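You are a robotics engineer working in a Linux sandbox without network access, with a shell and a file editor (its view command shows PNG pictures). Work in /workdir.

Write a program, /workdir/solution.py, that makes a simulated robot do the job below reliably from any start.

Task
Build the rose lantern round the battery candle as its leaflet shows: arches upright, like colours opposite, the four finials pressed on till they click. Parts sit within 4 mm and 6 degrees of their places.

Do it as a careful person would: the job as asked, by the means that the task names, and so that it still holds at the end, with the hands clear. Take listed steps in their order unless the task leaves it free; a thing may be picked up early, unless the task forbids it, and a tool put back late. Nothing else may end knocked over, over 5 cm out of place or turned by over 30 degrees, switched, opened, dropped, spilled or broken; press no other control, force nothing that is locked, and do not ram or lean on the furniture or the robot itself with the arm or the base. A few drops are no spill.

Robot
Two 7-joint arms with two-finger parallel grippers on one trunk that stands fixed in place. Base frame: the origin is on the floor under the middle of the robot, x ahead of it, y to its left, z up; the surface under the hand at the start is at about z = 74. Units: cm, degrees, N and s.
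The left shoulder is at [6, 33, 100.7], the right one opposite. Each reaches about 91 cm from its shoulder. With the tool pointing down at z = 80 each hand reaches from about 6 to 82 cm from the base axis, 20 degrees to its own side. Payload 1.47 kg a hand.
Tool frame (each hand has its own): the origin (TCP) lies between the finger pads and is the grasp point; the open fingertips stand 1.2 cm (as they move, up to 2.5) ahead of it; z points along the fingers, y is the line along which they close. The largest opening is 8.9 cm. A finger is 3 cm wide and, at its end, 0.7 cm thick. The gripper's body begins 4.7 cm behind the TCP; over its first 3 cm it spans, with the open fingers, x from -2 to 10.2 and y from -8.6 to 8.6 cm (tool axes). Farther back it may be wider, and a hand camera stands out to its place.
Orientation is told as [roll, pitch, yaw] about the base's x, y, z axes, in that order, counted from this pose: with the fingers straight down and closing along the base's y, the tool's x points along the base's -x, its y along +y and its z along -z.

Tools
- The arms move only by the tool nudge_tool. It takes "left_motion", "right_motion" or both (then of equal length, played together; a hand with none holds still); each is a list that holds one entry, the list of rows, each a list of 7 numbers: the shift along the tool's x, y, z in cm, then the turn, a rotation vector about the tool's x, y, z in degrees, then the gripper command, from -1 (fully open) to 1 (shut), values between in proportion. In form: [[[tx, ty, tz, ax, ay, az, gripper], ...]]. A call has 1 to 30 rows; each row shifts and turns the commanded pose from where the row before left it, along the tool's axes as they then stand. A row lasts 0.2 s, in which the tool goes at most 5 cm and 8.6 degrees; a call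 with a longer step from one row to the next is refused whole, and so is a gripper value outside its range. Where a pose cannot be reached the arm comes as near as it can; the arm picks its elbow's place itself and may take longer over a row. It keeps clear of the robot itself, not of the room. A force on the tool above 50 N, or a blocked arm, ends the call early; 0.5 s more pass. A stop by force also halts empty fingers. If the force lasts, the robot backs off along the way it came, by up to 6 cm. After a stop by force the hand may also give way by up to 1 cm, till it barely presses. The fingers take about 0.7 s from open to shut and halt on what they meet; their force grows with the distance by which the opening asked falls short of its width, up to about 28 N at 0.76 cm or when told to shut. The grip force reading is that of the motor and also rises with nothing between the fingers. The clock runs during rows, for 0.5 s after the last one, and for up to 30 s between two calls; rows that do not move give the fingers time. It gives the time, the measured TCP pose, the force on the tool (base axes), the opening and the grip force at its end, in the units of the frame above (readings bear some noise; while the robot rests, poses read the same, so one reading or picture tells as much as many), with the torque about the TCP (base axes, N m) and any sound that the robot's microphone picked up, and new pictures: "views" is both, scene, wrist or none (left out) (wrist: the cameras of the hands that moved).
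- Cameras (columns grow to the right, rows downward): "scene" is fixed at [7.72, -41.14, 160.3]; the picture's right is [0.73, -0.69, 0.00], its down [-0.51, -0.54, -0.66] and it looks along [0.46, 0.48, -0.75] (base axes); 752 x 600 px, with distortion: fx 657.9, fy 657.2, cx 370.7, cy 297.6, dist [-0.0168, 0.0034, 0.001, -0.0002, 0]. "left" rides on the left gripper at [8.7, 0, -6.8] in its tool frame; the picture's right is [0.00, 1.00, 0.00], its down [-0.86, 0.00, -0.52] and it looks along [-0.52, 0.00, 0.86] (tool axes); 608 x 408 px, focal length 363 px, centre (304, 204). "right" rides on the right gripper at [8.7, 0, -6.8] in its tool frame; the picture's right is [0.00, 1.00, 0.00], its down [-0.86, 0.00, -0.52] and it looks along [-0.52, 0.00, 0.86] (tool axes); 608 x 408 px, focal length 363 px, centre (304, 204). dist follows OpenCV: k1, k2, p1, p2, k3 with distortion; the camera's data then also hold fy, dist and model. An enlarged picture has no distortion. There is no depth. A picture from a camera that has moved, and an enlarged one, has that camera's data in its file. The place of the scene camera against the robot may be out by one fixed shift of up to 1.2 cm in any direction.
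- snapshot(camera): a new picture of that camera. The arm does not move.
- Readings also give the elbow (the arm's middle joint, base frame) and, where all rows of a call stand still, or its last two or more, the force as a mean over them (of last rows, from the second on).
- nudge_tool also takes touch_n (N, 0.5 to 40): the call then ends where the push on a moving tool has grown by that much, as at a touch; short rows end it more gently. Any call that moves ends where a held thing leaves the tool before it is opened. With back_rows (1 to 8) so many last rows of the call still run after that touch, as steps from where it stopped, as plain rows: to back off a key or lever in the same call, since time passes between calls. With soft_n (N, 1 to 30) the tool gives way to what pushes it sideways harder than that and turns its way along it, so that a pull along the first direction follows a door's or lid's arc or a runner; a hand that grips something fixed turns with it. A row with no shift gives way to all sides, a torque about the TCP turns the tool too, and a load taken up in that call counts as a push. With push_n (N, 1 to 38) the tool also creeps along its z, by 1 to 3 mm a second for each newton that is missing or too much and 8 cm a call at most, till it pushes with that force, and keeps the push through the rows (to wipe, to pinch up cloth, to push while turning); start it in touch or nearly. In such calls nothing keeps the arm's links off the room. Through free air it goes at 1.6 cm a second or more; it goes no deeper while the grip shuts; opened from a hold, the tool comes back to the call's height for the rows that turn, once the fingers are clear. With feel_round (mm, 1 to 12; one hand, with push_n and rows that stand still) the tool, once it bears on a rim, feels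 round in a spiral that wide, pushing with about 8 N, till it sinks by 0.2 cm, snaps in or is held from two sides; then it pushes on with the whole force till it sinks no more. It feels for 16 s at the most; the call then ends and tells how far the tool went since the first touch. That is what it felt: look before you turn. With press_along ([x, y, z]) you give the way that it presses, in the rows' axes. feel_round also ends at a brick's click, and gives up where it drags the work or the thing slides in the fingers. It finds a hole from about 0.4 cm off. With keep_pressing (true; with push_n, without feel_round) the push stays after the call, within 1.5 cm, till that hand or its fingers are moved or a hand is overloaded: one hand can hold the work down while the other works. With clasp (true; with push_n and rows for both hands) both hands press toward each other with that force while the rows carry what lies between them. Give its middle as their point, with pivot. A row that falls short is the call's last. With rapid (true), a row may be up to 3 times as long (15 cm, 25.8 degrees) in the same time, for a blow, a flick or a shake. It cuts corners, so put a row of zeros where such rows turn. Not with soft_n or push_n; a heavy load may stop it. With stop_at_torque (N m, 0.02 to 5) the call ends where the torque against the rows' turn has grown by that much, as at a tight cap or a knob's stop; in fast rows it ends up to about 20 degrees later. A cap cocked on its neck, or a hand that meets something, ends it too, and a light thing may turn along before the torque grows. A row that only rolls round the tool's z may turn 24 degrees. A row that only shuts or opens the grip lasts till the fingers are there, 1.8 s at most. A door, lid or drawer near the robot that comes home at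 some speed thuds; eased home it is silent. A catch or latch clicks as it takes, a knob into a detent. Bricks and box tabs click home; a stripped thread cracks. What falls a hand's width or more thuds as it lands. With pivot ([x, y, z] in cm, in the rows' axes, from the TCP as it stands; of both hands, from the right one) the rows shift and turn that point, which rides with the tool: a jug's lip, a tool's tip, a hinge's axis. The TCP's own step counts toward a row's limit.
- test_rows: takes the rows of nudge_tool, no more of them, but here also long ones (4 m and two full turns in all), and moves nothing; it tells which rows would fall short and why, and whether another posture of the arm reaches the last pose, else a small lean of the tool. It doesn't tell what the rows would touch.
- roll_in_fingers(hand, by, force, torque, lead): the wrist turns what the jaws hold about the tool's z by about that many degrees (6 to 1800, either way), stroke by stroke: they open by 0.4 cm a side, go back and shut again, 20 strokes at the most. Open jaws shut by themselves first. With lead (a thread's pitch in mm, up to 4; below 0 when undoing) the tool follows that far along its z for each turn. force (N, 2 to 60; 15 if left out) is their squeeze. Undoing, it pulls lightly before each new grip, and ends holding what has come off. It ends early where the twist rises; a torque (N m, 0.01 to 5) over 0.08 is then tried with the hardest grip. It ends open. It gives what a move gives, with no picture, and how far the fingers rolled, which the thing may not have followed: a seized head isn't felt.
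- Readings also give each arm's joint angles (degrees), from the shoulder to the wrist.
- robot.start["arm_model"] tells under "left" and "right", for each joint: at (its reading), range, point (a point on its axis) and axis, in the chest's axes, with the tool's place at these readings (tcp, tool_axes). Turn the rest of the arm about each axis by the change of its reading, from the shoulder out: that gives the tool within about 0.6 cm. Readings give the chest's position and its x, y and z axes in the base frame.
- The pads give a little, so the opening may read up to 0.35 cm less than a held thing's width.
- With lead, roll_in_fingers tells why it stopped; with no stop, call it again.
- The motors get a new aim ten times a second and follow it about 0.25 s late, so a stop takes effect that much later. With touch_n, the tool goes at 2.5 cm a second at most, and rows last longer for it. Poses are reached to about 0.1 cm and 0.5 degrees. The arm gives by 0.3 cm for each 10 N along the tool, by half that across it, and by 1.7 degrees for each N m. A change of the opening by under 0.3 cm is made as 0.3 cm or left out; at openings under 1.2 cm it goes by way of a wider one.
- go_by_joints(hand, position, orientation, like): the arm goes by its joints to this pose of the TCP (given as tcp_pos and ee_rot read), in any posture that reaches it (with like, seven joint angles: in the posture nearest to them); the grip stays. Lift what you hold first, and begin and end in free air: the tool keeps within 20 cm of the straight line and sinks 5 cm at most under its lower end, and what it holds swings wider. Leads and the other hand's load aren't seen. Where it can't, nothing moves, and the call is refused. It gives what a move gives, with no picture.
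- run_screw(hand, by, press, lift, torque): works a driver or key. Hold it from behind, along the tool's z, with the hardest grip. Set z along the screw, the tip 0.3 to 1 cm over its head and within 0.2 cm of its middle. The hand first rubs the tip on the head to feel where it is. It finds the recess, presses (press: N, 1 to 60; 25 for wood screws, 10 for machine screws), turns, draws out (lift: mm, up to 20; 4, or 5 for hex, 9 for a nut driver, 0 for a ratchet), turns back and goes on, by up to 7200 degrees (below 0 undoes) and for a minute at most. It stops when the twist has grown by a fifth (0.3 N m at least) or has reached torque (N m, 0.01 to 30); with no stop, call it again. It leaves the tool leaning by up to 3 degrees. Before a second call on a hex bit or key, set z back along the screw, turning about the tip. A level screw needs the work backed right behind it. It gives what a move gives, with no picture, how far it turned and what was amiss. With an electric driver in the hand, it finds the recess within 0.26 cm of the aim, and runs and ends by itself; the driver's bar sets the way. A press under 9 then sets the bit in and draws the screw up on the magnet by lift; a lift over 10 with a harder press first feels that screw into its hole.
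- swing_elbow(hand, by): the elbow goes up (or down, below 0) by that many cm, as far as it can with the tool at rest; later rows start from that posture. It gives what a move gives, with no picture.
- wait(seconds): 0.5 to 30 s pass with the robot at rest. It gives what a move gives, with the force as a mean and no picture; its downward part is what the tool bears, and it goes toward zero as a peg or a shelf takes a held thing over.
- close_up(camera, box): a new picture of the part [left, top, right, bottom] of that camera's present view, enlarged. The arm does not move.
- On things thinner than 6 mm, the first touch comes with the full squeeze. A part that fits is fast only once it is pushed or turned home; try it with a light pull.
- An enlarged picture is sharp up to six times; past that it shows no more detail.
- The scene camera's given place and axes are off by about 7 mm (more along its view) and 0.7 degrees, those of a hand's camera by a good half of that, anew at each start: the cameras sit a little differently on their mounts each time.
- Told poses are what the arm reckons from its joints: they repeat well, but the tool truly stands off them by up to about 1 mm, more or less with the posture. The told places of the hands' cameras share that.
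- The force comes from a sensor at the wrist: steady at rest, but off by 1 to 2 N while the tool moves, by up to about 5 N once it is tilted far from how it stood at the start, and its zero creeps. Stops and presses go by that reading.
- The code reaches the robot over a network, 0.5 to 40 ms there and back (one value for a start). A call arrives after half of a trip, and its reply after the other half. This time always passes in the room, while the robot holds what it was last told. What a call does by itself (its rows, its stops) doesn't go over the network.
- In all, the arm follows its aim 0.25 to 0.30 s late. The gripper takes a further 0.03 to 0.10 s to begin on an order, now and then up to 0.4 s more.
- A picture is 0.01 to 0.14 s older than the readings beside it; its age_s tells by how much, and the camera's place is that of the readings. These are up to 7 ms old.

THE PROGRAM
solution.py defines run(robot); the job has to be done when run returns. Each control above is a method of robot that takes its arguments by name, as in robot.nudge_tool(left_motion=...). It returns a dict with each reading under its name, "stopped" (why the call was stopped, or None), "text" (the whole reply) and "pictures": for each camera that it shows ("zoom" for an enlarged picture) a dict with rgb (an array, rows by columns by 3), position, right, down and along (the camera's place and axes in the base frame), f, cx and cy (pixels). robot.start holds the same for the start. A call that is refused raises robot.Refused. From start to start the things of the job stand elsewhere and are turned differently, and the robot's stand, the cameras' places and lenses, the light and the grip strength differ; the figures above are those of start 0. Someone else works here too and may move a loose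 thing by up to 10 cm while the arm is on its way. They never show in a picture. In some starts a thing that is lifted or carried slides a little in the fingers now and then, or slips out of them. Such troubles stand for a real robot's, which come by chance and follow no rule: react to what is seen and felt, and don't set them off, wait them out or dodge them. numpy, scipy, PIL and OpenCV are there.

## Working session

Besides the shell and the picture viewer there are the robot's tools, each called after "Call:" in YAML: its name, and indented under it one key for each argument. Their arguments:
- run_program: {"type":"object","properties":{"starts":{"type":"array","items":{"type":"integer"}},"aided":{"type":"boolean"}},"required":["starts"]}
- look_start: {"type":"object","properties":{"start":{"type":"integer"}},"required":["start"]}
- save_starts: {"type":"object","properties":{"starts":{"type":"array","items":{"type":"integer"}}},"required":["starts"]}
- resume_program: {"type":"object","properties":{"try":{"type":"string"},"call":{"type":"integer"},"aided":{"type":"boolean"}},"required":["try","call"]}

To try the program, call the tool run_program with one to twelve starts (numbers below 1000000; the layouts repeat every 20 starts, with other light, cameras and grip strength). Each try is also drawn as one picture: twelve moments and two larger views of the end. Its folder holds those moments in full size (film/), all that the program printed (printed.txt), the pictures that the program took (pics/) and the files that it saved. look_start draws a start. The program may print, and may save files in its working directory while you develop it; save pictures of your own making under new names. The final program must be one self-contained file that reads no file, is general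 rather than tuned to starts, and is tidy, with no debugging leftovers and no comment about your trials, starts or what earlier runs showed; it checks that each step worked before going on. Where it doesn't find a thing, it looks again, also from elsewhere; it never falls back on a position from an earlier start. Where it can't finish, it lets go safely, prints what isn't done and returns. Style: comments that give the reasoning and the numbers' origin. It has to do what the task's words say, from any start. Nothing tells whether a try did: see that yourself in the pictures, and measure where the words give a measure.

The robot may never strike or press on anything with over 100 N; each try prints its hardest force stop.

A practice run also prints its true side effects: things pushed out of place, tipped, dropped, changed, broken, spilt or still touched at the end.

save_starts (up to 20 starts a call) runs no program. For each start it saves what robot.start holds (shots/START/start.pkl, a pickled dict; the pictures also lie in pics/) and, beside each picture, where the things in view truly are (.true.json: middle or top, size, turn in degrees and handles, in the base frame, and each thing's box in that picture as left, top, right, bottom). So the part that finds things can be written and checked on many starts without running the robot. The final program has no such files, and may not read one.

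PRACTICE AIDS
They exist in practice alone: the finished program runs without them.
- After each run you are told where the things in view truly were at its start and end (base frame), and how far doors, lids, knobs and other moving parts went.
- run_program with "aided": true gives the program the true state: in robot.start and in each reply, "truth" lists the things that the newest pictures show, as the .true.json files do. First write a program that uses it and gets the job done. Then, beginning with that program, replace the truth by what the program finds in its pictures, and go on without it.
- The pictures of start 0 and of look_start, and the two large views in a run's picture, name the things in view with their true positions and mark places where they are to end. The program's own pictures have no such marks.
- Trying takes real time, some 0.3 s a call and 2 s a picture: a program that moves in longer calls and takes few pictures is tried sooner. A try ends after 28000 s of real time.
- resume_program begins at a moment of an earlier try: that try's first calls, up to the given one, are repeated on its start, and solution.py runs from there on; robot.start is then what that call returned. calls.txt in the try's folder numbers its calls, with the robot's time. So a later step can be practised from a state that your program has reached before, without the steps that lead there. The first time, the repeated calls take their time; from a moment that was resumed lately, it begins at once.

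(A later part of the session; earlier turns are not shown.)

```bash
cd /workdir && wc -l src/*.py && cat src/a_base.py
```

```text
  225 src/a_base.py
  234 src/b_hand.py
  187 src/c_shapes.py
  467 src/d_vision.py
   87 src/e_grips.py
  182 src/f_cell.py
  394 src/g_job.py
   20 src/t_survey.py
 1796 total
"""Builds the rose lantern: candle, posts, red panels, green panels, crown, finials (the leaflet's order).

Every part is found by its colour, measured by fitting its edges in the hand cameras' pictures, lined up with
its place while both are in one picture, set in by touch, and checked. Units: cm, degrees, N.
"""
import contextlib
import heapq
import itertools

import cv2
import numpy as np
from scipy import ndimage
from scipy.spatial.transform import Rotation

X, Y, Z = np.eye(3)

# The robot, from its description.
TABLE = 74.0
FULL_OPEN = 8.89
CAMERA_AT = np.array([8.7, 0.0, -6.8])
CAMERA_AXES = np.array([[0, 1, 0], [-0.855, 0, -0.518], [-0.518, 0, 0.855]]).T    # right, down, along
FOCAL, HALF_PICTURE = 362.6, np.array([304.0, 204.0])

# The kit, measured in enlarged pictures.
PLINTH_HIGH, SOCKET_DEEP, RECESS_DEEP = 2.4, 1.6, 0.5
CORNERS = np.array([[4.5, 4.5, 0], [-4.5, 4.5, 0], [-4.5, -4.5, 0], [4.5, -4.5, 0]])
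POST_WIDE, POST_FOOT, POST_SHOULDER, POST_LONG = 1.6, 1.6, 11.6, 13.4
PANEL_WIDE, PANEL_HIGH, PANEL_THICK = 8.0, 9.9, 0.2
CROWN_THICK, CROWN_BAR = 0.8, 2.7
CANDLE_WIDE, CANDLE_BODY, CANDLE_HIGH = 3.8, 2.0, 3.8
FINIAL_WIDE, FINIAL_LONG = 1.7, 2.5
RACK_FLOOR, RACK_TOP, TRAY_FLOOR, RAIL_TOP = 0.6, 2.0, 0.4, 1.2    # over the table


class Trouble(Exception):
    """A step didn't work out; the caller looks again and repeats it."""


class Dropped(Trouble):
    """The part has left the fingers."""


class NoWay(Trouble):
    """An arm can't get to a pose. Nothing was disturbed, so another pose can be tried at once."""


# ---------------------------------------------------------------- geometry

def unit(v):
    return v / np.maximum(np.linalg.norm(v, axis=-1, keepdims=True), 1e-9)


def turn(axis, degrees):
    return Rotation.from_rotvec(np.radians(degrees) * np.asarray(axis, float)).as_matrix()


def from_rotvec(radians):
    return Rotation.from_rotvec(radians).as_matrix()


def to_rotvec(R):
    return Rotation.from_matrix(R).as_rotvec()


def angle_of(R):
    return np.degrees(np.linalg.norm(to_rotvec(R), axis=-1))


def heading(v):
    return np.degrees(np.arctan2(v[..., 1], v[..., 0]))


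def wrap(degrees, period=360.0):
    return (degrees + period / 2) % period - period / 2


def flat_distance(a, b):
    return np.linalg.norm((np.asarray(a) - b)[..., :2], axis=-1)


class Pose:
    """A place p and axes R (as columns)."""

    def __init__(self, p, R=np.eye(3)):
        self.p, self.R = np.array(p, float), R

    def __matmul__(self, other):
        return Pose(self.at(other.p), self.R @ other.R)

    def at(self, points):
        return np.asarray(points, float) @ self.R.T + self.p

    def inverse(self):
        return Pose(-self.p @ self.R, self.R.T)

    def moved(self, shift):
        return Pose(self.p + shift, self.R)

    def at_height(self, z):
        return Pose([self.p[0], self.p[1], z], self.R)

    @property
    def yaw(self):
        return heading(self.R[:, 1]) - 90


DOWN = np.diag([-1.0, 1.0, -1.0])    # the tool's axes at roll = pitch = yaw = 0


def tool_axes(yaw, tilt=0.0):
    """Fingers down; a positive tilt raises the camera's side. At yaw 180 the camera is on the far side."""
    return turn(Z, yaw) @ turn(Y, tilt) @ DOWN


def upright(p, yaw=0.0):
    return Pose(p, turn(Z, yaw))


def finger_tip(opening):
    """How far the tips stand ahead of the TCP: they swing on 4.2 cm links, from 1.2 (open) to 2.5."""
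    return np.sqrt(4.2 ** 2 - (opening / 2 - 1.39) ** 2) - 1.67


def hand_balls(opening):
    """The hand as balls (x, y, z, radius) in the tool frame, measured from the other hand's camera."""
    tip, half = finger_tip(opening), opening / 2
    balls = [(0, 0, -6.9, 2.2), (0, 0, -14, 3.9), (0, 0, -17, 4.2), (0, 0, -21, 4.5), (0, 0, -25, 4.5),
             (9.4, 0, -8, 1.9), (7, 0, -10, 0.8), (5, 0, -11.3, 0.8)]
    for s in (-1, 1):
        balls += [(x, s * (half + 0.35), tip - back, 0.35)
                  for x in (-1.2, -0.4, 0.4, 1.2) for back in (0.4, 1.4, 2.5, 3.6)]
        balls += [(0, s * (half + 0.7), tip - back, 0.65) for back in (1.5, 2.5, 3.5)]
        balls += [(x, s * (half + 0.7), tip - 4.7, 1.0) for x in (-0.5, 0.5)]
        balls += [(0, s * (half + 2.2), tip - 6, 0.9), (0, s * (0.9 * half + 3.9), tip - 6.9, 0.9),
                  (0, s * 2.7, -6.9, 2.2), (0, s * 2, -10, 2.9),
                  (-4.7, s * 0.8, -9.4, 1.2), (-4.7, s * 0.8, -11.4, 1.2)]
    return np.array(balls)


def hand_boxes(opening, with_camera):
    """The hand as boxes (pose, half sizes) in the tool frame, for what it hides."""
    tip, half = finger_tip(opening), opening / 2
    boxes = [((0, 0, -17.4), (4.3, 5, 12.6))] + [((8.5, 0, -9), (3, 2.5, 3))] * with_camera
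    for s in (-1, 1):
        boxes += [((0, s * (half + 0.47), tip - 2.55), (1.68, 0.47, 2.65)),
                  ((0, s * (half + 0.9), tip - 3.6), (1.0, 0.7, 2.6)),
                  ((0, s * (half + 2.4), tip - 6.4), (1.5, 2.8, 1.9))]
    return [(Pose(middle), np.array(size)) for middle, size in boxes]


def clearance(balls, boxes):
    """Least gap between balls [..., n, 4] and boxes (pose, half sizes), for each leading index."""
    gap = np.full(balls.shape[:-1], 50.0)
    for pose, half in boxes:
        out = np.abs((balls[..., :3] - pose.p) @ pose.R) - half
        gap = np.minimum(gap, np.linalg.norm(np.maximum(out, 0), axis=-1) + np.minimum(out.max(-1), 0))
    return (gap - balls[..., 3]).min(-1)


def carried(balls, poses):
    """Balls of the tool frame at each of these tool poses."""
    p, R = np.array([t.p for t in poses]), np.array([t.R for t in poses])
    centres = balls[:, :3] @ R.transpose(0, 2, 1) + p[:, None]
    return np.concatenate([centres, np.broadcast_to(balls[:, 3:], centres.shape[:2] + (1,))], -1)


class Linkage:
    """One arm's kinematics, for many postures at once (angles in radians)."""

    def __init__(self, start, side):
        model, chest = start["arm_model"][side], Pose(start["chest position"], np.array(start["chest axes"]).T)
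        self.rest, self.limits = np.radians(model["at"]), np.radians(np.add(model["range"], [5, -5]))
        self.limits[3, 0] = np.radians(32)    # the arm is at its longest with the elbow at 24 degrees
        self.points, self.axes = chest.at(model["point"]), unit(np.array(model["axis"]) @ chest.R.T)
        self.tool = chest @ Pose(model["tcp"], np.array(model["tool_axes"]).T)
        self.shoulder = self.points[0]
        self.sense = np.sign(self.axes[0, 2])    # the left arm's upright joints count the other way round

    def forward(self, q):
        R, shift, points, axes = np.tile(np.eye(3), (len(q), 1, 1)), np.zeros((len(q), 3)), [], []
        for point, axis, change in zip(self.points, self.axes, (q - self.rest).T[..., None, None]):
            points.append(R @ point + shift)
            axes.append(R @ axis)
            K = np.cross(np.eye(3), axis)
            R = R @ (np.eye(3) + np.sin(change) * K + (1 - np.cos(change)) * (K @ K))
            shift = points[-1] - R @ point
        return R @ self.tool.p + shift, R @ self.tool.R, np.stack(points, 1), np.stack(axes, 1)

    def solve(self, poses):
        """Elbow-up postures for these tool poses, and how much each strains the arm (inf: out of reach)."""
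        p, R = np.array([t.p for t in poses]), np.array([t.R for t in poses])
        bearing = heading(p - 15 * R[:, :, 2] - self.shoulder)
        q = np.tile([0.0, 15, 0, 95, 0, 70, 0], (len(p), 1))
        q[:, 0] = self.sense * bearing
        q[:, 6] = -self.sense * wrap(heading(R[:, :, 1]) + 90 - bearing)
        q = np.radians(q)
        for step in range(24):    # damped least squares; the spare freedom keeps elbow and forearm untwisted
            at, axes_now, points, axes = self.forward(q)
            miss = np.hstack([(p - at) / 30, to_rotvec(R @ axes_now.transpose(0, 2, 1))])
            Jt = np.concatenate([np.cross(axes, at[:, None] - points) / 30, axes], 2)
            wish = -q * [0, 0, 0.3, 0, 0.15, 0, 0] * (step < 18)
            rest = miss[..., None] - Jt.transpose(0, 2, 1) @ wish[..., None]
            change = wish + (Jt @ np.linalg.solve(Jt.transpose(0, 2, 1) @ Jt + 1e-3 * np.eye(6), rest))[..., 0]
            change *= 0.4 / np.maximum(np.abs(change).max(1, keepdims=True), 0.4)
            q = np.clip(q + change, *self.limits.T)
        a = np.degrees(q)
        # A stretched or folded elbow, a straight or far twisted wrist: there the arm follows rows badly.
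        strain = (np.maximum(55 - a[:, 3], 0) / 20) ** 2 + (np.maximum(a[:, 3] - 145, 0) / 10) ** 2 \
            + (np.maximum(22 - a[:, 5], 0) / 15) ** 2 + (np.maximum(np.abs(a[:, 6]) - 135, 0) / 20) ** 2 \
            + (np.maximum(np.abs(a[:, 2]) - 20, 0) / 30) ** 2
        return q, np.where(np.linalg.norm(miss, axis=1) < 0.004, strain, np.inf)

    def balls(self, q):
        """Upper arm and forearm as balls of the links' radius."""
        points = self.forward(q)[2]
        chain = [points[:, a] + (points[:, b] - points[:, a]) * u
                 for a, b, n in ((1, 3, 4), (3, 4, 6), (4, 6, 2)) for u in np.arange(1, n + 1) / n]
        return np.concatenate([np.stack(chain, 1), np.full((len(q), len(chain), 1), 5.5)], -1)


def between(a, b, step):
    """Poses on the straight way from a (left out) to b, at most step cm and 6 degrees apart."""
    swing = to_rotvec(a.R.T @ b.R)
    n = int(max(np.linalg.norm(b.p - a.p) / step, np.degrees(np.linalg.norm(swing)) / 6)) + 1
    return [Pose(a.p + (b.p - a.p) * u, a.R @ from_rotvec(swing * u)) for u in np.arange(1, n + 1) / n]
```

```bash
cd /workdir && cat src/b_hand.py
```

```text
# ---------------------------------------------------------------- the hands

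def goes_straight(a, b):
    """Over longer ways and turns, rows would let the elbow and wrist drift into awkward postures."""
    return np.linalg.norm(b.p - a.p) < 31 and angle_of(a.R.T @ b.R) < 14


class Hand:
    """One arm with its gripper and camera."""

    def __init__(self, cell, side):
        self.cell, self.robot, self.side = cell, cell.robot, side
        self.sign = 1 if side == "left" else -1
        self.arm = Linkage(self.robot.start, side)
        self.aim = self.pose            # rows count from the commanded pose, which no reading tells
        self.asked = FULL_OPEN
        self.mount = np.zeros(6)        # how the camera sits off its told place and axes
        self.calibrated = False
        self.shunned = []               # (pose, radius): where the hand had no way to, or failed
        self.balance = np.ones(3)       # gains that undo the camera's colour cast
        self.load, self.hold, self.held = None, None, None    # the held part, its pose in the tool frame, its grip

    def reading(self, name):
        return np.array(self.cell.reply[f"{self.side}_{name}"], float)

    @property
    def pose(self):
        return Pose(self.reading("tcp_pos"),
                    Rotation.from_euler("xyz", self.reading("ee_rot"), degrees=True).as_matrix() @ DOWN)

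    @property
    def opening(self):
        return float(self.reading("gripper_width"))

    @property
    def joints(self):
        return np.radians(self.reading("joint angles"))

    @property
    def other(self):
        return next(hand for hand in self.cell.hands if hand is not self)

    def rows(self, poses):
        steps = [a.inverse() @ b for a, b in zip([self.aim] + poses, poses)]
        grip = float(np.clip(1 - 2 * self.asked / FULL_OPEN, -1, 1))
        return {f"{self.side}_motion": [[[*map(float, s.p), *map(float, np.degrees(to_rotvec(s.R))), grip]
                                         for s in steps]]}

    def follow(self, poses, **options):
        """Runs through the poses; true if a touch ended it."""
        for i in range(0, len(poses), 30):
            part = poses[i:i + 30]
            reply = self.cell.note(self.robot.nudge_tool(**self.rows(part), **options))
            if self.arrive(reply, part[-1], "touch_n" in options):
                return True
        return False

    def arrive(self, reply, goal, may_touch=False):
        """Takes stock after a move: is the part still there, and did the hand get where it should?"""
        now, stopped = self.pose, reply["stopped"]
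        short = np.linalg.norm(now.p - goal.p) > 0.7 or angle_of(now.R.T @ goal.R) > 2.5
        # Poses are met to about 0.3 mm; leaning the belief toward the reading wears off any fixed offset.
        self.aim = now if stopped or short else \
            Pose(goal.p + 0.4 * (now.p - goal.p), goal.R @ from_rotvec(0.4 * to_rotvec(goal.R.T @ now.R)))
        if self.load and (self.opening < 0.4 * self.held.width or "left the" in (stopped or "")):
            part, self.load = self.load, None
            raise Dropped(f"the {part.name} slipped out of the fingers")
        if stopped and not may_touch:
            raise Trouble(f"the {self.side} hand was stopped ({stopped})")
        if short and not stopped:
            raise NoWay(f"the {self.side} hand doesn't reach so far")
        return bool(stopped)

    def go(self, goal, step=2.0, **options):
        return self.follow(between(self.aim, goal, step), **options)

    def shift(self, by, step=2.0, **options):
        return self.go(self.aim.moved(by), step, **options)

    def bear(self, poses):
        """Runs through poses that lie inside the work. The arm is a spring of about 10 N a cm, so it falls short."""
        reply = self.cell.note(self.robot.nudge_tool(**self.rows(poses)))
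        self.aim = self.pose if reply["stopped"] else poses[-1]
        return reply

    def press(self):
        """Presses straight down from a touch, 4 N harder in each step till it clicks, and eases off again."""
        start, idle, clicked = self.aim, self.reading("ft_force"), False
        for _ in range(11):
            # Under load the arm also bends sideways, enough to tip the lantern: each step takes that back.
            goal = self.aim.moved(np.r_[0.8 * (start.p - self.pose.p)[:2], -0.4])
            reply = self.bear(between(self.aim, goal, 0.15) + [goal])
            clicked = any(sound in str(reply.get("heard")) for sound in ("snap", "click"))
            trace(self, start)
            # A push fit takes 30 N at the most; sinking by more than the bore's depth means the fingers slide.
            if clicked or reply["stopped"] or (self.reading("ft_force") - idle)[2] > 34 or self.pose.p[2] < start.p[2] - 1.1:
                break
        self.bear(between(self.aim, start.at_height(self.pose.p[2]), 0.4))
        return clicked

    def grip(self, opening):
        if abs(opening - self.asked) > 0.05:
            self.asked = opening
            self.cell.note(self.robot.nudge_tool(**self.rows([self.aim])))

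    def balls(self, opening=None):
        """The hand and what it holds."""
        balls = hand_balls(self.opening if opening is None else opening)
        return np.vstack([balls, self.load.shape.balls_at(self.hold)]) if self.load else balls

    def whole_arm(self):
        return np.vstack([self.arm.balls(self.joints[None])[0], carried(self.balls()[::2], [self.pose])[0],
                          [[*(self.arm.shoulder - down * Z), 8] for down in range(0, 40, 8)]])    # its pedestal

    def gap_to_other(self, poses, q):
        mine = np.concatenate([self.arm.balls(q), carried(self.balls()[::2], poses)], 1)
        theirs = self.other.whole_arm()
        gaps = np.linalg.norm(mine[:, :, None, :3] - theirs[:, :3], axis=-1) - mine[:, :, None, 3] - theirs[:, 3]
        return gaps.min((1, 2))

    def is_free(self, a, b, boxes, air, margin_at):
        """Whether the hand can go from one (pose, posture) to the other."""
        if goes_straight(a[0], b[0]):
            poses = between(a[0], b[0], 1.0)
            if (clearance(carried(self.balls(), poses), boxes) < margin_at(np.array([t.p for t in poses]))).any():
                return False
            poses = poses[::-4][::-1]
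            q, strain = self.arm.solve(poses)
            if not np.isfinite(strain).all():
                return False
        else:    # the joints turn evenly; that way is only roughly known, so it needs the full air from end to end
            u = np.linspace(0, 1, int(np.abs(b[1] - a[1]) @ [70, 70, 50, 50, 30, 30, 10] / 2) + 3)[:, None]
            q = a[1] + u * (b[1] - a[1])
            p, R = self.arm.forward(q)[:2]
            way, poses = unit(b[0].p - a[0].p), [Pose(*pose) for pose in zip(p, R)]
            aside = np.linalg.norm(p - p[0] - np.outer((p - p[0]) @ way, way), axis=1)
            if aside.max() > 14 or p[:, 2].min() < min(p[0, 2], p[-1, 2]) - 3.5:    # the robot refuses 20 and 5
                return False
            if clearance(carried(self.balls(), poses), boxes).min() < air:
                return False
            poses, q = poses[::2], q[::2]
        gap = self.gap_to_other([a[0], *poses], np.vstack([a[1], q]))
        return clearance(self.arm.balls(q), boxes).min() > 1 and gap.min() > min(gap[0] - 0.5, 4)

    def route(self, goal, air, refused):
        """The plainest free chain of (pose, posture) to the goal: straight there, or by way of higher, nearer poses."""
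        boxes, now = self.cell.obstacles(), self.aim
        ends = clearance(carried(self.balls(), [now, goal]), boxes)

        def margin_at(p):
            """So much air all round; less only near an end that has less."""
            away = np.linalg.norm(p[:, None] - [now.p, goal.p], axis=2)
            return np.minimum((ends - 0.2 + air / 20 * np.maximum(away - 4, 0)).min(1), 0.7 * air)

        def ways_out(pose):
            inward, aside = unit(np.r_[(self.arm.shoulder - pose.p)[:2], 0]), unit(np.cross(pose.R[:, 1], Z))
            outs = [pose.moved(up * Z + near * inward) for up, near in
                    ((4, 0), (8, 0), (14, 0), (20, 0), (26, 0), (5, 8), (14, 8), (20, 10), (14, 18), (24, 18))]
            outs += [pose.moved(4 * Z + by * aside) for by in (-11, 11)] + [backed_off(pose, by) for by in (6, 12)]
            return [out for out in outs if out.p[2] < 114]

        middle = [Pose([x, y * self.sign, 107], tool_axes(180 + yaw * self.sign, 10))
                  for x, y, yaw in ((40, 18, 0), (50, 18, 0), (45, 0, -30), (42, 35, 10))]
        poses = [now, goal, *ways_out(goal), *ways_out(now), *middle]
        q, strain = self.arm.solve(poses)
        q[0], strain[0] = self.joints, 0
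        stops, roomy = list(zip(poses, q)), clearance(carried(self.balls(), poses), boxes) > air
        # Dijkstra's search; a leg is only checked when its turn comes.
        queue, done = [(0.0, [0])], set()
        while queue and np.isfinite(strain[1]):
            cost, chain = heapq.heappop(queue)
            i = chain[-1]
            if i in done or i and (any(np.allclose([poses[k].p for k in chain[-2:]], leg, atol=1) for leg in refused)
                                   or not self.is_free(stops[chain[-2]], stops[i], boxes, air, margin_at)):
                continue
            if i == 1:
                return [stops[k] for k in chain[1:]]
            done.add(i)
            for k in set(np.flatnonzero(np.isfinite(strain))) - done:
                if roomy[i] and roomy[k] or goes_straight(poses[i], poses[k]):
                    heapq.heappush(queue, (cost + 0.5 + 0.2 * strain[k] + np.linalg.norm(q[k] - q[i]), chain + [k]))
        return []

    def travel(self, goal):
        """Near things the hand goes straight; far and round it goes by its joints, into the posture that was planned."""
        refused = []
        while len(refused) < 5 and (chain := self.route(goal, 4, refused) or self.route(goal, 2, refused)):
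            for last, (pose, q) in zip([self.aim] + [pose for pose, _ in chain], chain):
                try:
                    if goes_straight(last, pose):
                        self.go(pose, 2.5)
                    else:
                        self.arrive(self.cell.note(self.robot.go_by_joints(
                            hand=self.side, position=pose.p.tolist(), like=np.degrees(q).tolist(),
                            orientation=Rotation.from_matrix(pose.R @ DOWN).as_euler("xyz", degrees=True).tolist())), pose)
                except (self.robot.Refused, NoWay):
                    refused.append([last.p, pose.p])
                    break
            else:
                return
        self.shunned.append((goal, 16))
        raise NoWay(f"the {self.side} hand has no free way")

    def travel_to_best(self, tools, costs):
        """Goes to the cheapest of these poses that there is a way to, and gives its index."""
        for i in np.argsort(costs)[:8]:
            if np.isfinite(costs[i]):
                with contextlib.suppress(NoWay):
                    self.travel(tools[i])
                    return i
        raise NoWay(f"the {self.side} hand has no free way")

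    def rest(self):
        """Out of the other arm's way, on its own side."""
        goal = Pose([30, 54 * self.sign, 104], tool_axes(180 + 40 * self.sign))
        if np.linalg.norm(self.aim.p - goal.p) > 1:
            self.travel(goal)

    def look(self, points=None, most=5.0):
        """A picture, enlarged round these points as far as they all fit in."""
        tool = self.pose
        if points is None:
            return View(self.robot.snapshot(camera=self.side)["pictures"][self.side], self, self.cell.hands)
        seen = (tool @ Pose(CAMERA_AT, CAMERA_AXES)).inverse().at(points)
        uv = np.clip(FOCAL * seen[:, :2] / np.maximum(seen[:, 2:], 1), -HALF_PICTURE, HALF_PICTURE)
        share = np.clip(((np.ptp(uv, axis=0) / 2 + 14) / HALF_PICTURE).max(), 1 / most, 1)    # 14 px: mount's error
        if share > 0.92:
            return self.look()
        middle = HALF_PICTURE + np.clip((uv.min(0) + uv.max(0)) / 2, (share - 1) * HALF_PICTURE,
                                        (1 - share) * HALF_PICTURE)
        box = np.r_[middle - share * HALF_PICTURE, middle + share * HALF_PICTURE].round().astype(int).tolist()
        return View(self.robot.close_up(camera=self.side, box=box)["pictures"]["zoom"], self, self.cell.hands)
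```

```bash
cd /workdir && cat src/c_shapes.py
```

```text
# ---------------------------------------------------------------- the parts

class Shape:
    """A kind of part: the edges and turned profiles that show in pictures, and the boxes that it fills."""

    def __init__(self, colour, grip, turns):
        self.colour, self.grip = colour, grip       # grip: its width between the fingers
        self.turns = np.arange(0, 360, turns)       # turns about its z that leave it alike
        self.lines, self.brims, self.lathes, self.boxes, self.solid = np.zeros((0, 6)), [], [], [], []
        self.spots = []    # (colour, weight, points): where it has that colour or, with a weight below 0, hasn't

    def line(self, a, b, step=0.4, faces=None):
        """With the normals of two faces, a line shows only as part of the outline; with one, when that is in view."""
        way = np.subtract(b, a, dtype=float)
        length = np.linalg.norm(way)
        u = np.linspace(0.1, length - 0.1, max(2, int(length / step) + 1))[:, None]    # corners are left out
        line = np.hstack([a + u * unit(way), 0 * u + unit(way)])
        if faces:
            self.brims.append((line, faces))
        else:
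            self.lines = np.vstack([self.lines, line])

    def square(self, middle, half, step=0.4):
        corners = middle + CORNERS * half / 4.5
        for a, b in zip(corners, np.roll(corners, 1, 0)):
            self.line(a, b, step)

    def ring(self, middle, radius, count):
        a = np.arange(count) * 2 * np.pi / count
        out = np.c_[np.cos(a), np.sin(a), 0 * a]
        self.lines = np.vstack([self.lines, np.hstack([middle + radius * out, np.cross(Z, out)])])

    def box(self, low, high, solid=True):
        """Only solid boxes hide things; the others merely bound something round."""
        self.boxes.append((Pose(np.add(low, high) / 2), np.subtract(high, low) / 2))
        if solid:
            self.solid.append(self.boxes[-1])

    def edges(self, eye):
        """Points and directions [n, 6] of the edges and outlines as seen from there (own frame)."""
        found = [self.lines]
        for line, faces in self.brims:
            facing = np.dot(faces, unit(eye - line[0, :3]))
            if facing[0] > 0.3 if len(faces) == 1 else facing.prod() < 0:
                found.append(line)
        a = np.arange(40) * 2 * np.pi / 40
        round_ = np.c_[np.cos(a), np.sin(a), 0 * a]
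        for profile in self.lathes:    # (radius, height) from the bottom up
            normals = unit(np.diff(profile, axis=0)[:, ::-1] * [1, -1])
            for p, q, n in zip(profile, profile[1:], normals):
                # A cone's outline lies where its normal is square to the line of sight.
                sight = eye - p[1] * Z
                c = (n[0] * p[0] - n[1] * sight[2]) / (n[0] * np.hypot(*sight[:2]) + 1e-9)
                count = int(np.linalg.norm(q - p) / 0.14)
                for side in (-1, 1) if abs(c) < 1 and count else ():
                    out = turn(Z, heading(sight) + side * np.degrees(np.arccos(c)))[:, 0]
                    r, z = (p + (q - p) * (np.arange(count)[:, None] + 0.5) / count).T
                    way = unit((q - p)[0] * out + (q - p)[1] * Z)
                    found.append(np.hstack([np.outer(r, out) + np.outer(z, Z), np.tile(way, (count, 1))]))
            for p, n, m in zip(profile[1:], normals, normals[1:]):
                # A convex rim is an outline where one of its faces turns away; a sharp one shows anyway.
                points = p[0] * round_ + p[1] * Z
                facing = [((k[0] * round_ + k[1] * Z) * (eye - points)).sum(1) > 0 for k in (n, m)]
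                shown = facing[0] | facing[1] if n @ m < 0.3 else facing[0] ^ facing[1]
                if n[0] * m[1] > n[1] * m[0]:
                    found.append(np.hstack([points, np.cross(Z, round_)])[shown])
        return np.vstack(found)

    def corners(self):
        signs = np.array(list(itertools.product((-1, 1), repeat=3)))
        return np.vstack([pose.at(signs * half) for pose, half in self.boxes])

    def balls_at(self, pose):
        balls = []
        for box, half in self.boxes:
            radius = min(half.min(), 0.9)
            spans = [np.linspace(radius - h, h - radius, int(np.ceil((h - radius) / 0.6)) + 1) for h in half]
            balls += [[*(pose @ box).at(p), radius] for p in itertools.product(*spans)]
        return np.array(balls)


def circle(radius, step=15):
    return np.array([turn(Z, a)[:, 0] * radius for a in range(0, 360, step)])


def grid(xs, ys, zs):
    return np.array(list(itertools.product(xs, ys, zs)), float)


def make_shapes():
    """Origins lie in the middle of the underside (the plinth's in its top), z up, y along the grip."""
    plinth = Shape("dark", 13, 90)
    plinth.box([-6.5, -6.5, -PLINTH_HIGH], [6.5, 6.5, 0])
    plinth.square(0 * Z, 6.5)
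    plinth.square(-PLINTH_HIGH * Z, 6.5, 0.8)
    plinth.ring(0 * Z, 2.01, 24)

    crown = Shape("dark", CROWN_BAR, 90)
    for z in (0, CROWN_THICK):
        crown.square(z * Z, 6, 0.4 if z else 0.8)
        crown.square(z * Z, 6 - CROWN_BAR, 0.4 if z else 0.8)
    for s in (-1, 1):
        middle = s * (6 - CROWN_BAR / 2)
        crown.box([middle - CROWN_BAR / 2, -6, 0], [middle + CROWN_BAR / 2, 6, CROWN_THICK])
        crown.box([-6, middle - CROWN_BAR / 2, 0], [6, middle + CROWN_BAR / 2, CROWN_THICK])
    for corner in CORNERS:
        plinth.square(corner, 0.835, 0.3)
        for z in (0, CROWN_THICK):
            crown.ring(corner + z * Z, 0.38, 12)
    spots = grid(*[(-5.6, -3.7, -1.8, 0, 1.8, 3.7, 5.6)] * 2, [CROWN_THICK / 2])
    window = np.abs(spots).max(1) < 3
    crown.spots = [("dark", 1, spots[~window]), ("dark", -1, spots[window])]

    post, h = Shape("wood", POST_WIDE, 90), POST_WIDE / 2
    post.box([-h, -h, 0], [h, h, POST_SHOULDER])
    post.box([-0.32, -0.32, POST_SHOULDER], [0.32, 0.32, POST_LONG], solid=False)
    post.square(0.08 * Z, h, 0.15)
    post.lathes.append(np.array([(0.32, POST_SHOULDER), (0.32, POST_LONG - 0.4), (0.11, POST_LONG), (0, POST_LONG)]))
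    post.spots = [("wood", 1, grid((-0.6, 0.6), (-0.6, 0.6), np.linspace(0.2, POST_SHOULDER - 0.2, 8))),
                  ("wood", 2, grid([0], [0], (12.2, 12.6, 13)))]
    for R in (turn(Z, a) for a in post.turns):
        post.line(R @ [h, h, 0.1], R @ [h, h, POST_SHOULDER], 0.5)
        for s in (-1, 1):    # the groove's lips, and the shoulder beside them
            post.line(R @ [h, s * 0.18, POST_FOOT], R @ [h, s * 0.18, POST_SHOULDER], 1.0)
            post.line(R @ [h, s * 0.18, POST_SHOULDER], R @ [h, s * h, POST_SHOULDER], 0.2)

    panels, w, t = [Shape("red", PANEL_THICK, 180), Shape("green", PANEL_THICK, 180)], PANEL_WIDE / 2, PANEL_THICK / 2
    for panel in panels:
        panel.box([-w, -t, 0], [w, t, PANEL_HIGH])
        corners = np.array([[-w, 0, 0], [w, 0, 0], [w, 0, PANEL_HIGH], [-w, 0, PANEL_HIGH]])
        for (a, b), face in itertools.product(zip(corners, np.roll(corners, 1, 0)), (Y, -Y)):
            panel.line(a + t * face, b + t * face, 0.3, (face, np.cross(unit(b - a), Y)))
        # The window is 5.2 cm wide and starts 1.25 cm up; its round arch is centred 6.15 cm up, by the big rose.
        window = np.vstack([circle(2.6, 30)[:7, [0, 2, 1]] + 6.15 * Z, [[-2.6, 0, 1.25], [2.6, 0, 1.25]]])
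        for (a, b), face in itertools.product(zip(window, np.roll(window, 1, 0)), (Y, -Y)):
            panel.line(a + t * face, b + t * face, 0.7, (face,))
        spots = grid((-3.7, -3, -2.1, -0.7, 0.7, 2.1, 3, 3.7), [0], (0.3, 0.9, 1.7, 3, 4.4, 5.7, 7, 8.3, 9.1, 9.6))
        arch = np.hypot(spots[:, 0], np.maximum(spots[:, 2] - 6.15, 0))
        glass = (arch < 2.6) & (spots[:, 2] > 1.25)
        panel.spots = [(panel.colour, 1, spots[~glass]), ("red", 1, grid((-0.6, 0.6), [0], (5.4, 6.6))),
                       (panel.colour, -0.6, spots[glass & (np.linalg.norm(spots - 6 * Z, axis=1) > 1.5)])]

    candle, r = Shape("wax", CANDLE_WIDE, 30), CANDLE_WIDE / 2
    candle.box([-r, -r, 0], [r, r, CANDLE_BODY], solid=False)
    candle.box([-0.4, -0.4, CANDLE_BODY], [0.4, 0.4, CANDLE_HIGH])    # the flame
    candle.solid += [(upright(CANDLE_BODY / 2 * Z, a), np.array([0.9 * r, 0.38 * r, CANDLE_BODY / 2]))
                     for a in range(0, 180, 45)]
    candle.lathes.append(np.array([(0, 0), (r - 0.1, 0), (r, 0.1), (r, CANDLE_BODY - 0.1), (r - 0.1, CANDLE_BODY),
                                   (0, CANDLE_BODY)]))
    candle.ring(CANDLE_BODY * Z, 1.6, 28)
    candle.spots = [("pale", 1, np.vstack([circle(r - 0.2, 30) + z * Z for z in (0.2, CANDLE_BODY - 0.2)])),
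                    ("brass", 2, grid([0], [0], (2.6, 3, 3.4)))]

    finial, r = Shape("brass", FINIAL_WIDE, 30), FINIAL_WIDE / 2
    finial.box([-r, -r, 0], [r, r, FINIAL_LONG], solid=False)
    finial.solid.append((Pose(Z), np.array([0.5, 0.5, 1.0])))
    finial.lathes.append(np.array([(0, 0), (0.75, 0), (r, 0.1), (r, 1.1), (0.7, 1.4), (r, 1.8), (0.6, 2.3),
                                   (0, FINIAL_LONG)]))
    finial.spots = [("gold", 1, np.vstack([circle(0.7, 60) + z * Z for z in (0.15, 1, 1.8)] + [2.3 * Z]))]
    return plinth, candle, post, *panels, crown, finial


PLINTH, CANDLE, POST, RED, GREEN, CROWN, FINIAL = make_shapes()
PANELS, RACKED = (RED, GREEN), (POST, RED, GREEN)
NAMES = {PLINTH: "plinth", CANDLE: "candle", POST: "post", RED: "red panel", GREEN: "green panel", CROWN: "crown",
         FINIAL: "finial"}
LOOKS = {PLINTH: ["dark"], CANDLE: ["pale", "brass", "gold", "wood"], POST: ["wood", "brass", "gold"], CROWN: ["dark"],
         RED: ["red", "dark", "pale"], GREEN: ["green", "red", "dark", "pale"], FINIAL: ["gold", "brass", "wood"]}


class Part:
    """One part and where it is believed to be."""

    def __init__(self, shape, pose):
        self.shape, self.pose, self.name = shape, pose, NAMES[shape]

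    def boxes(self, solid=False):
        return [(self.pose @ box, half) for box, half in (self.shape.solid if solid else self.shape.boxes)]

    def corners(self):
        return self.pose.at(self.shape.corners())

    @property
    def middle(self):
        return self.corners().mean(0)
```

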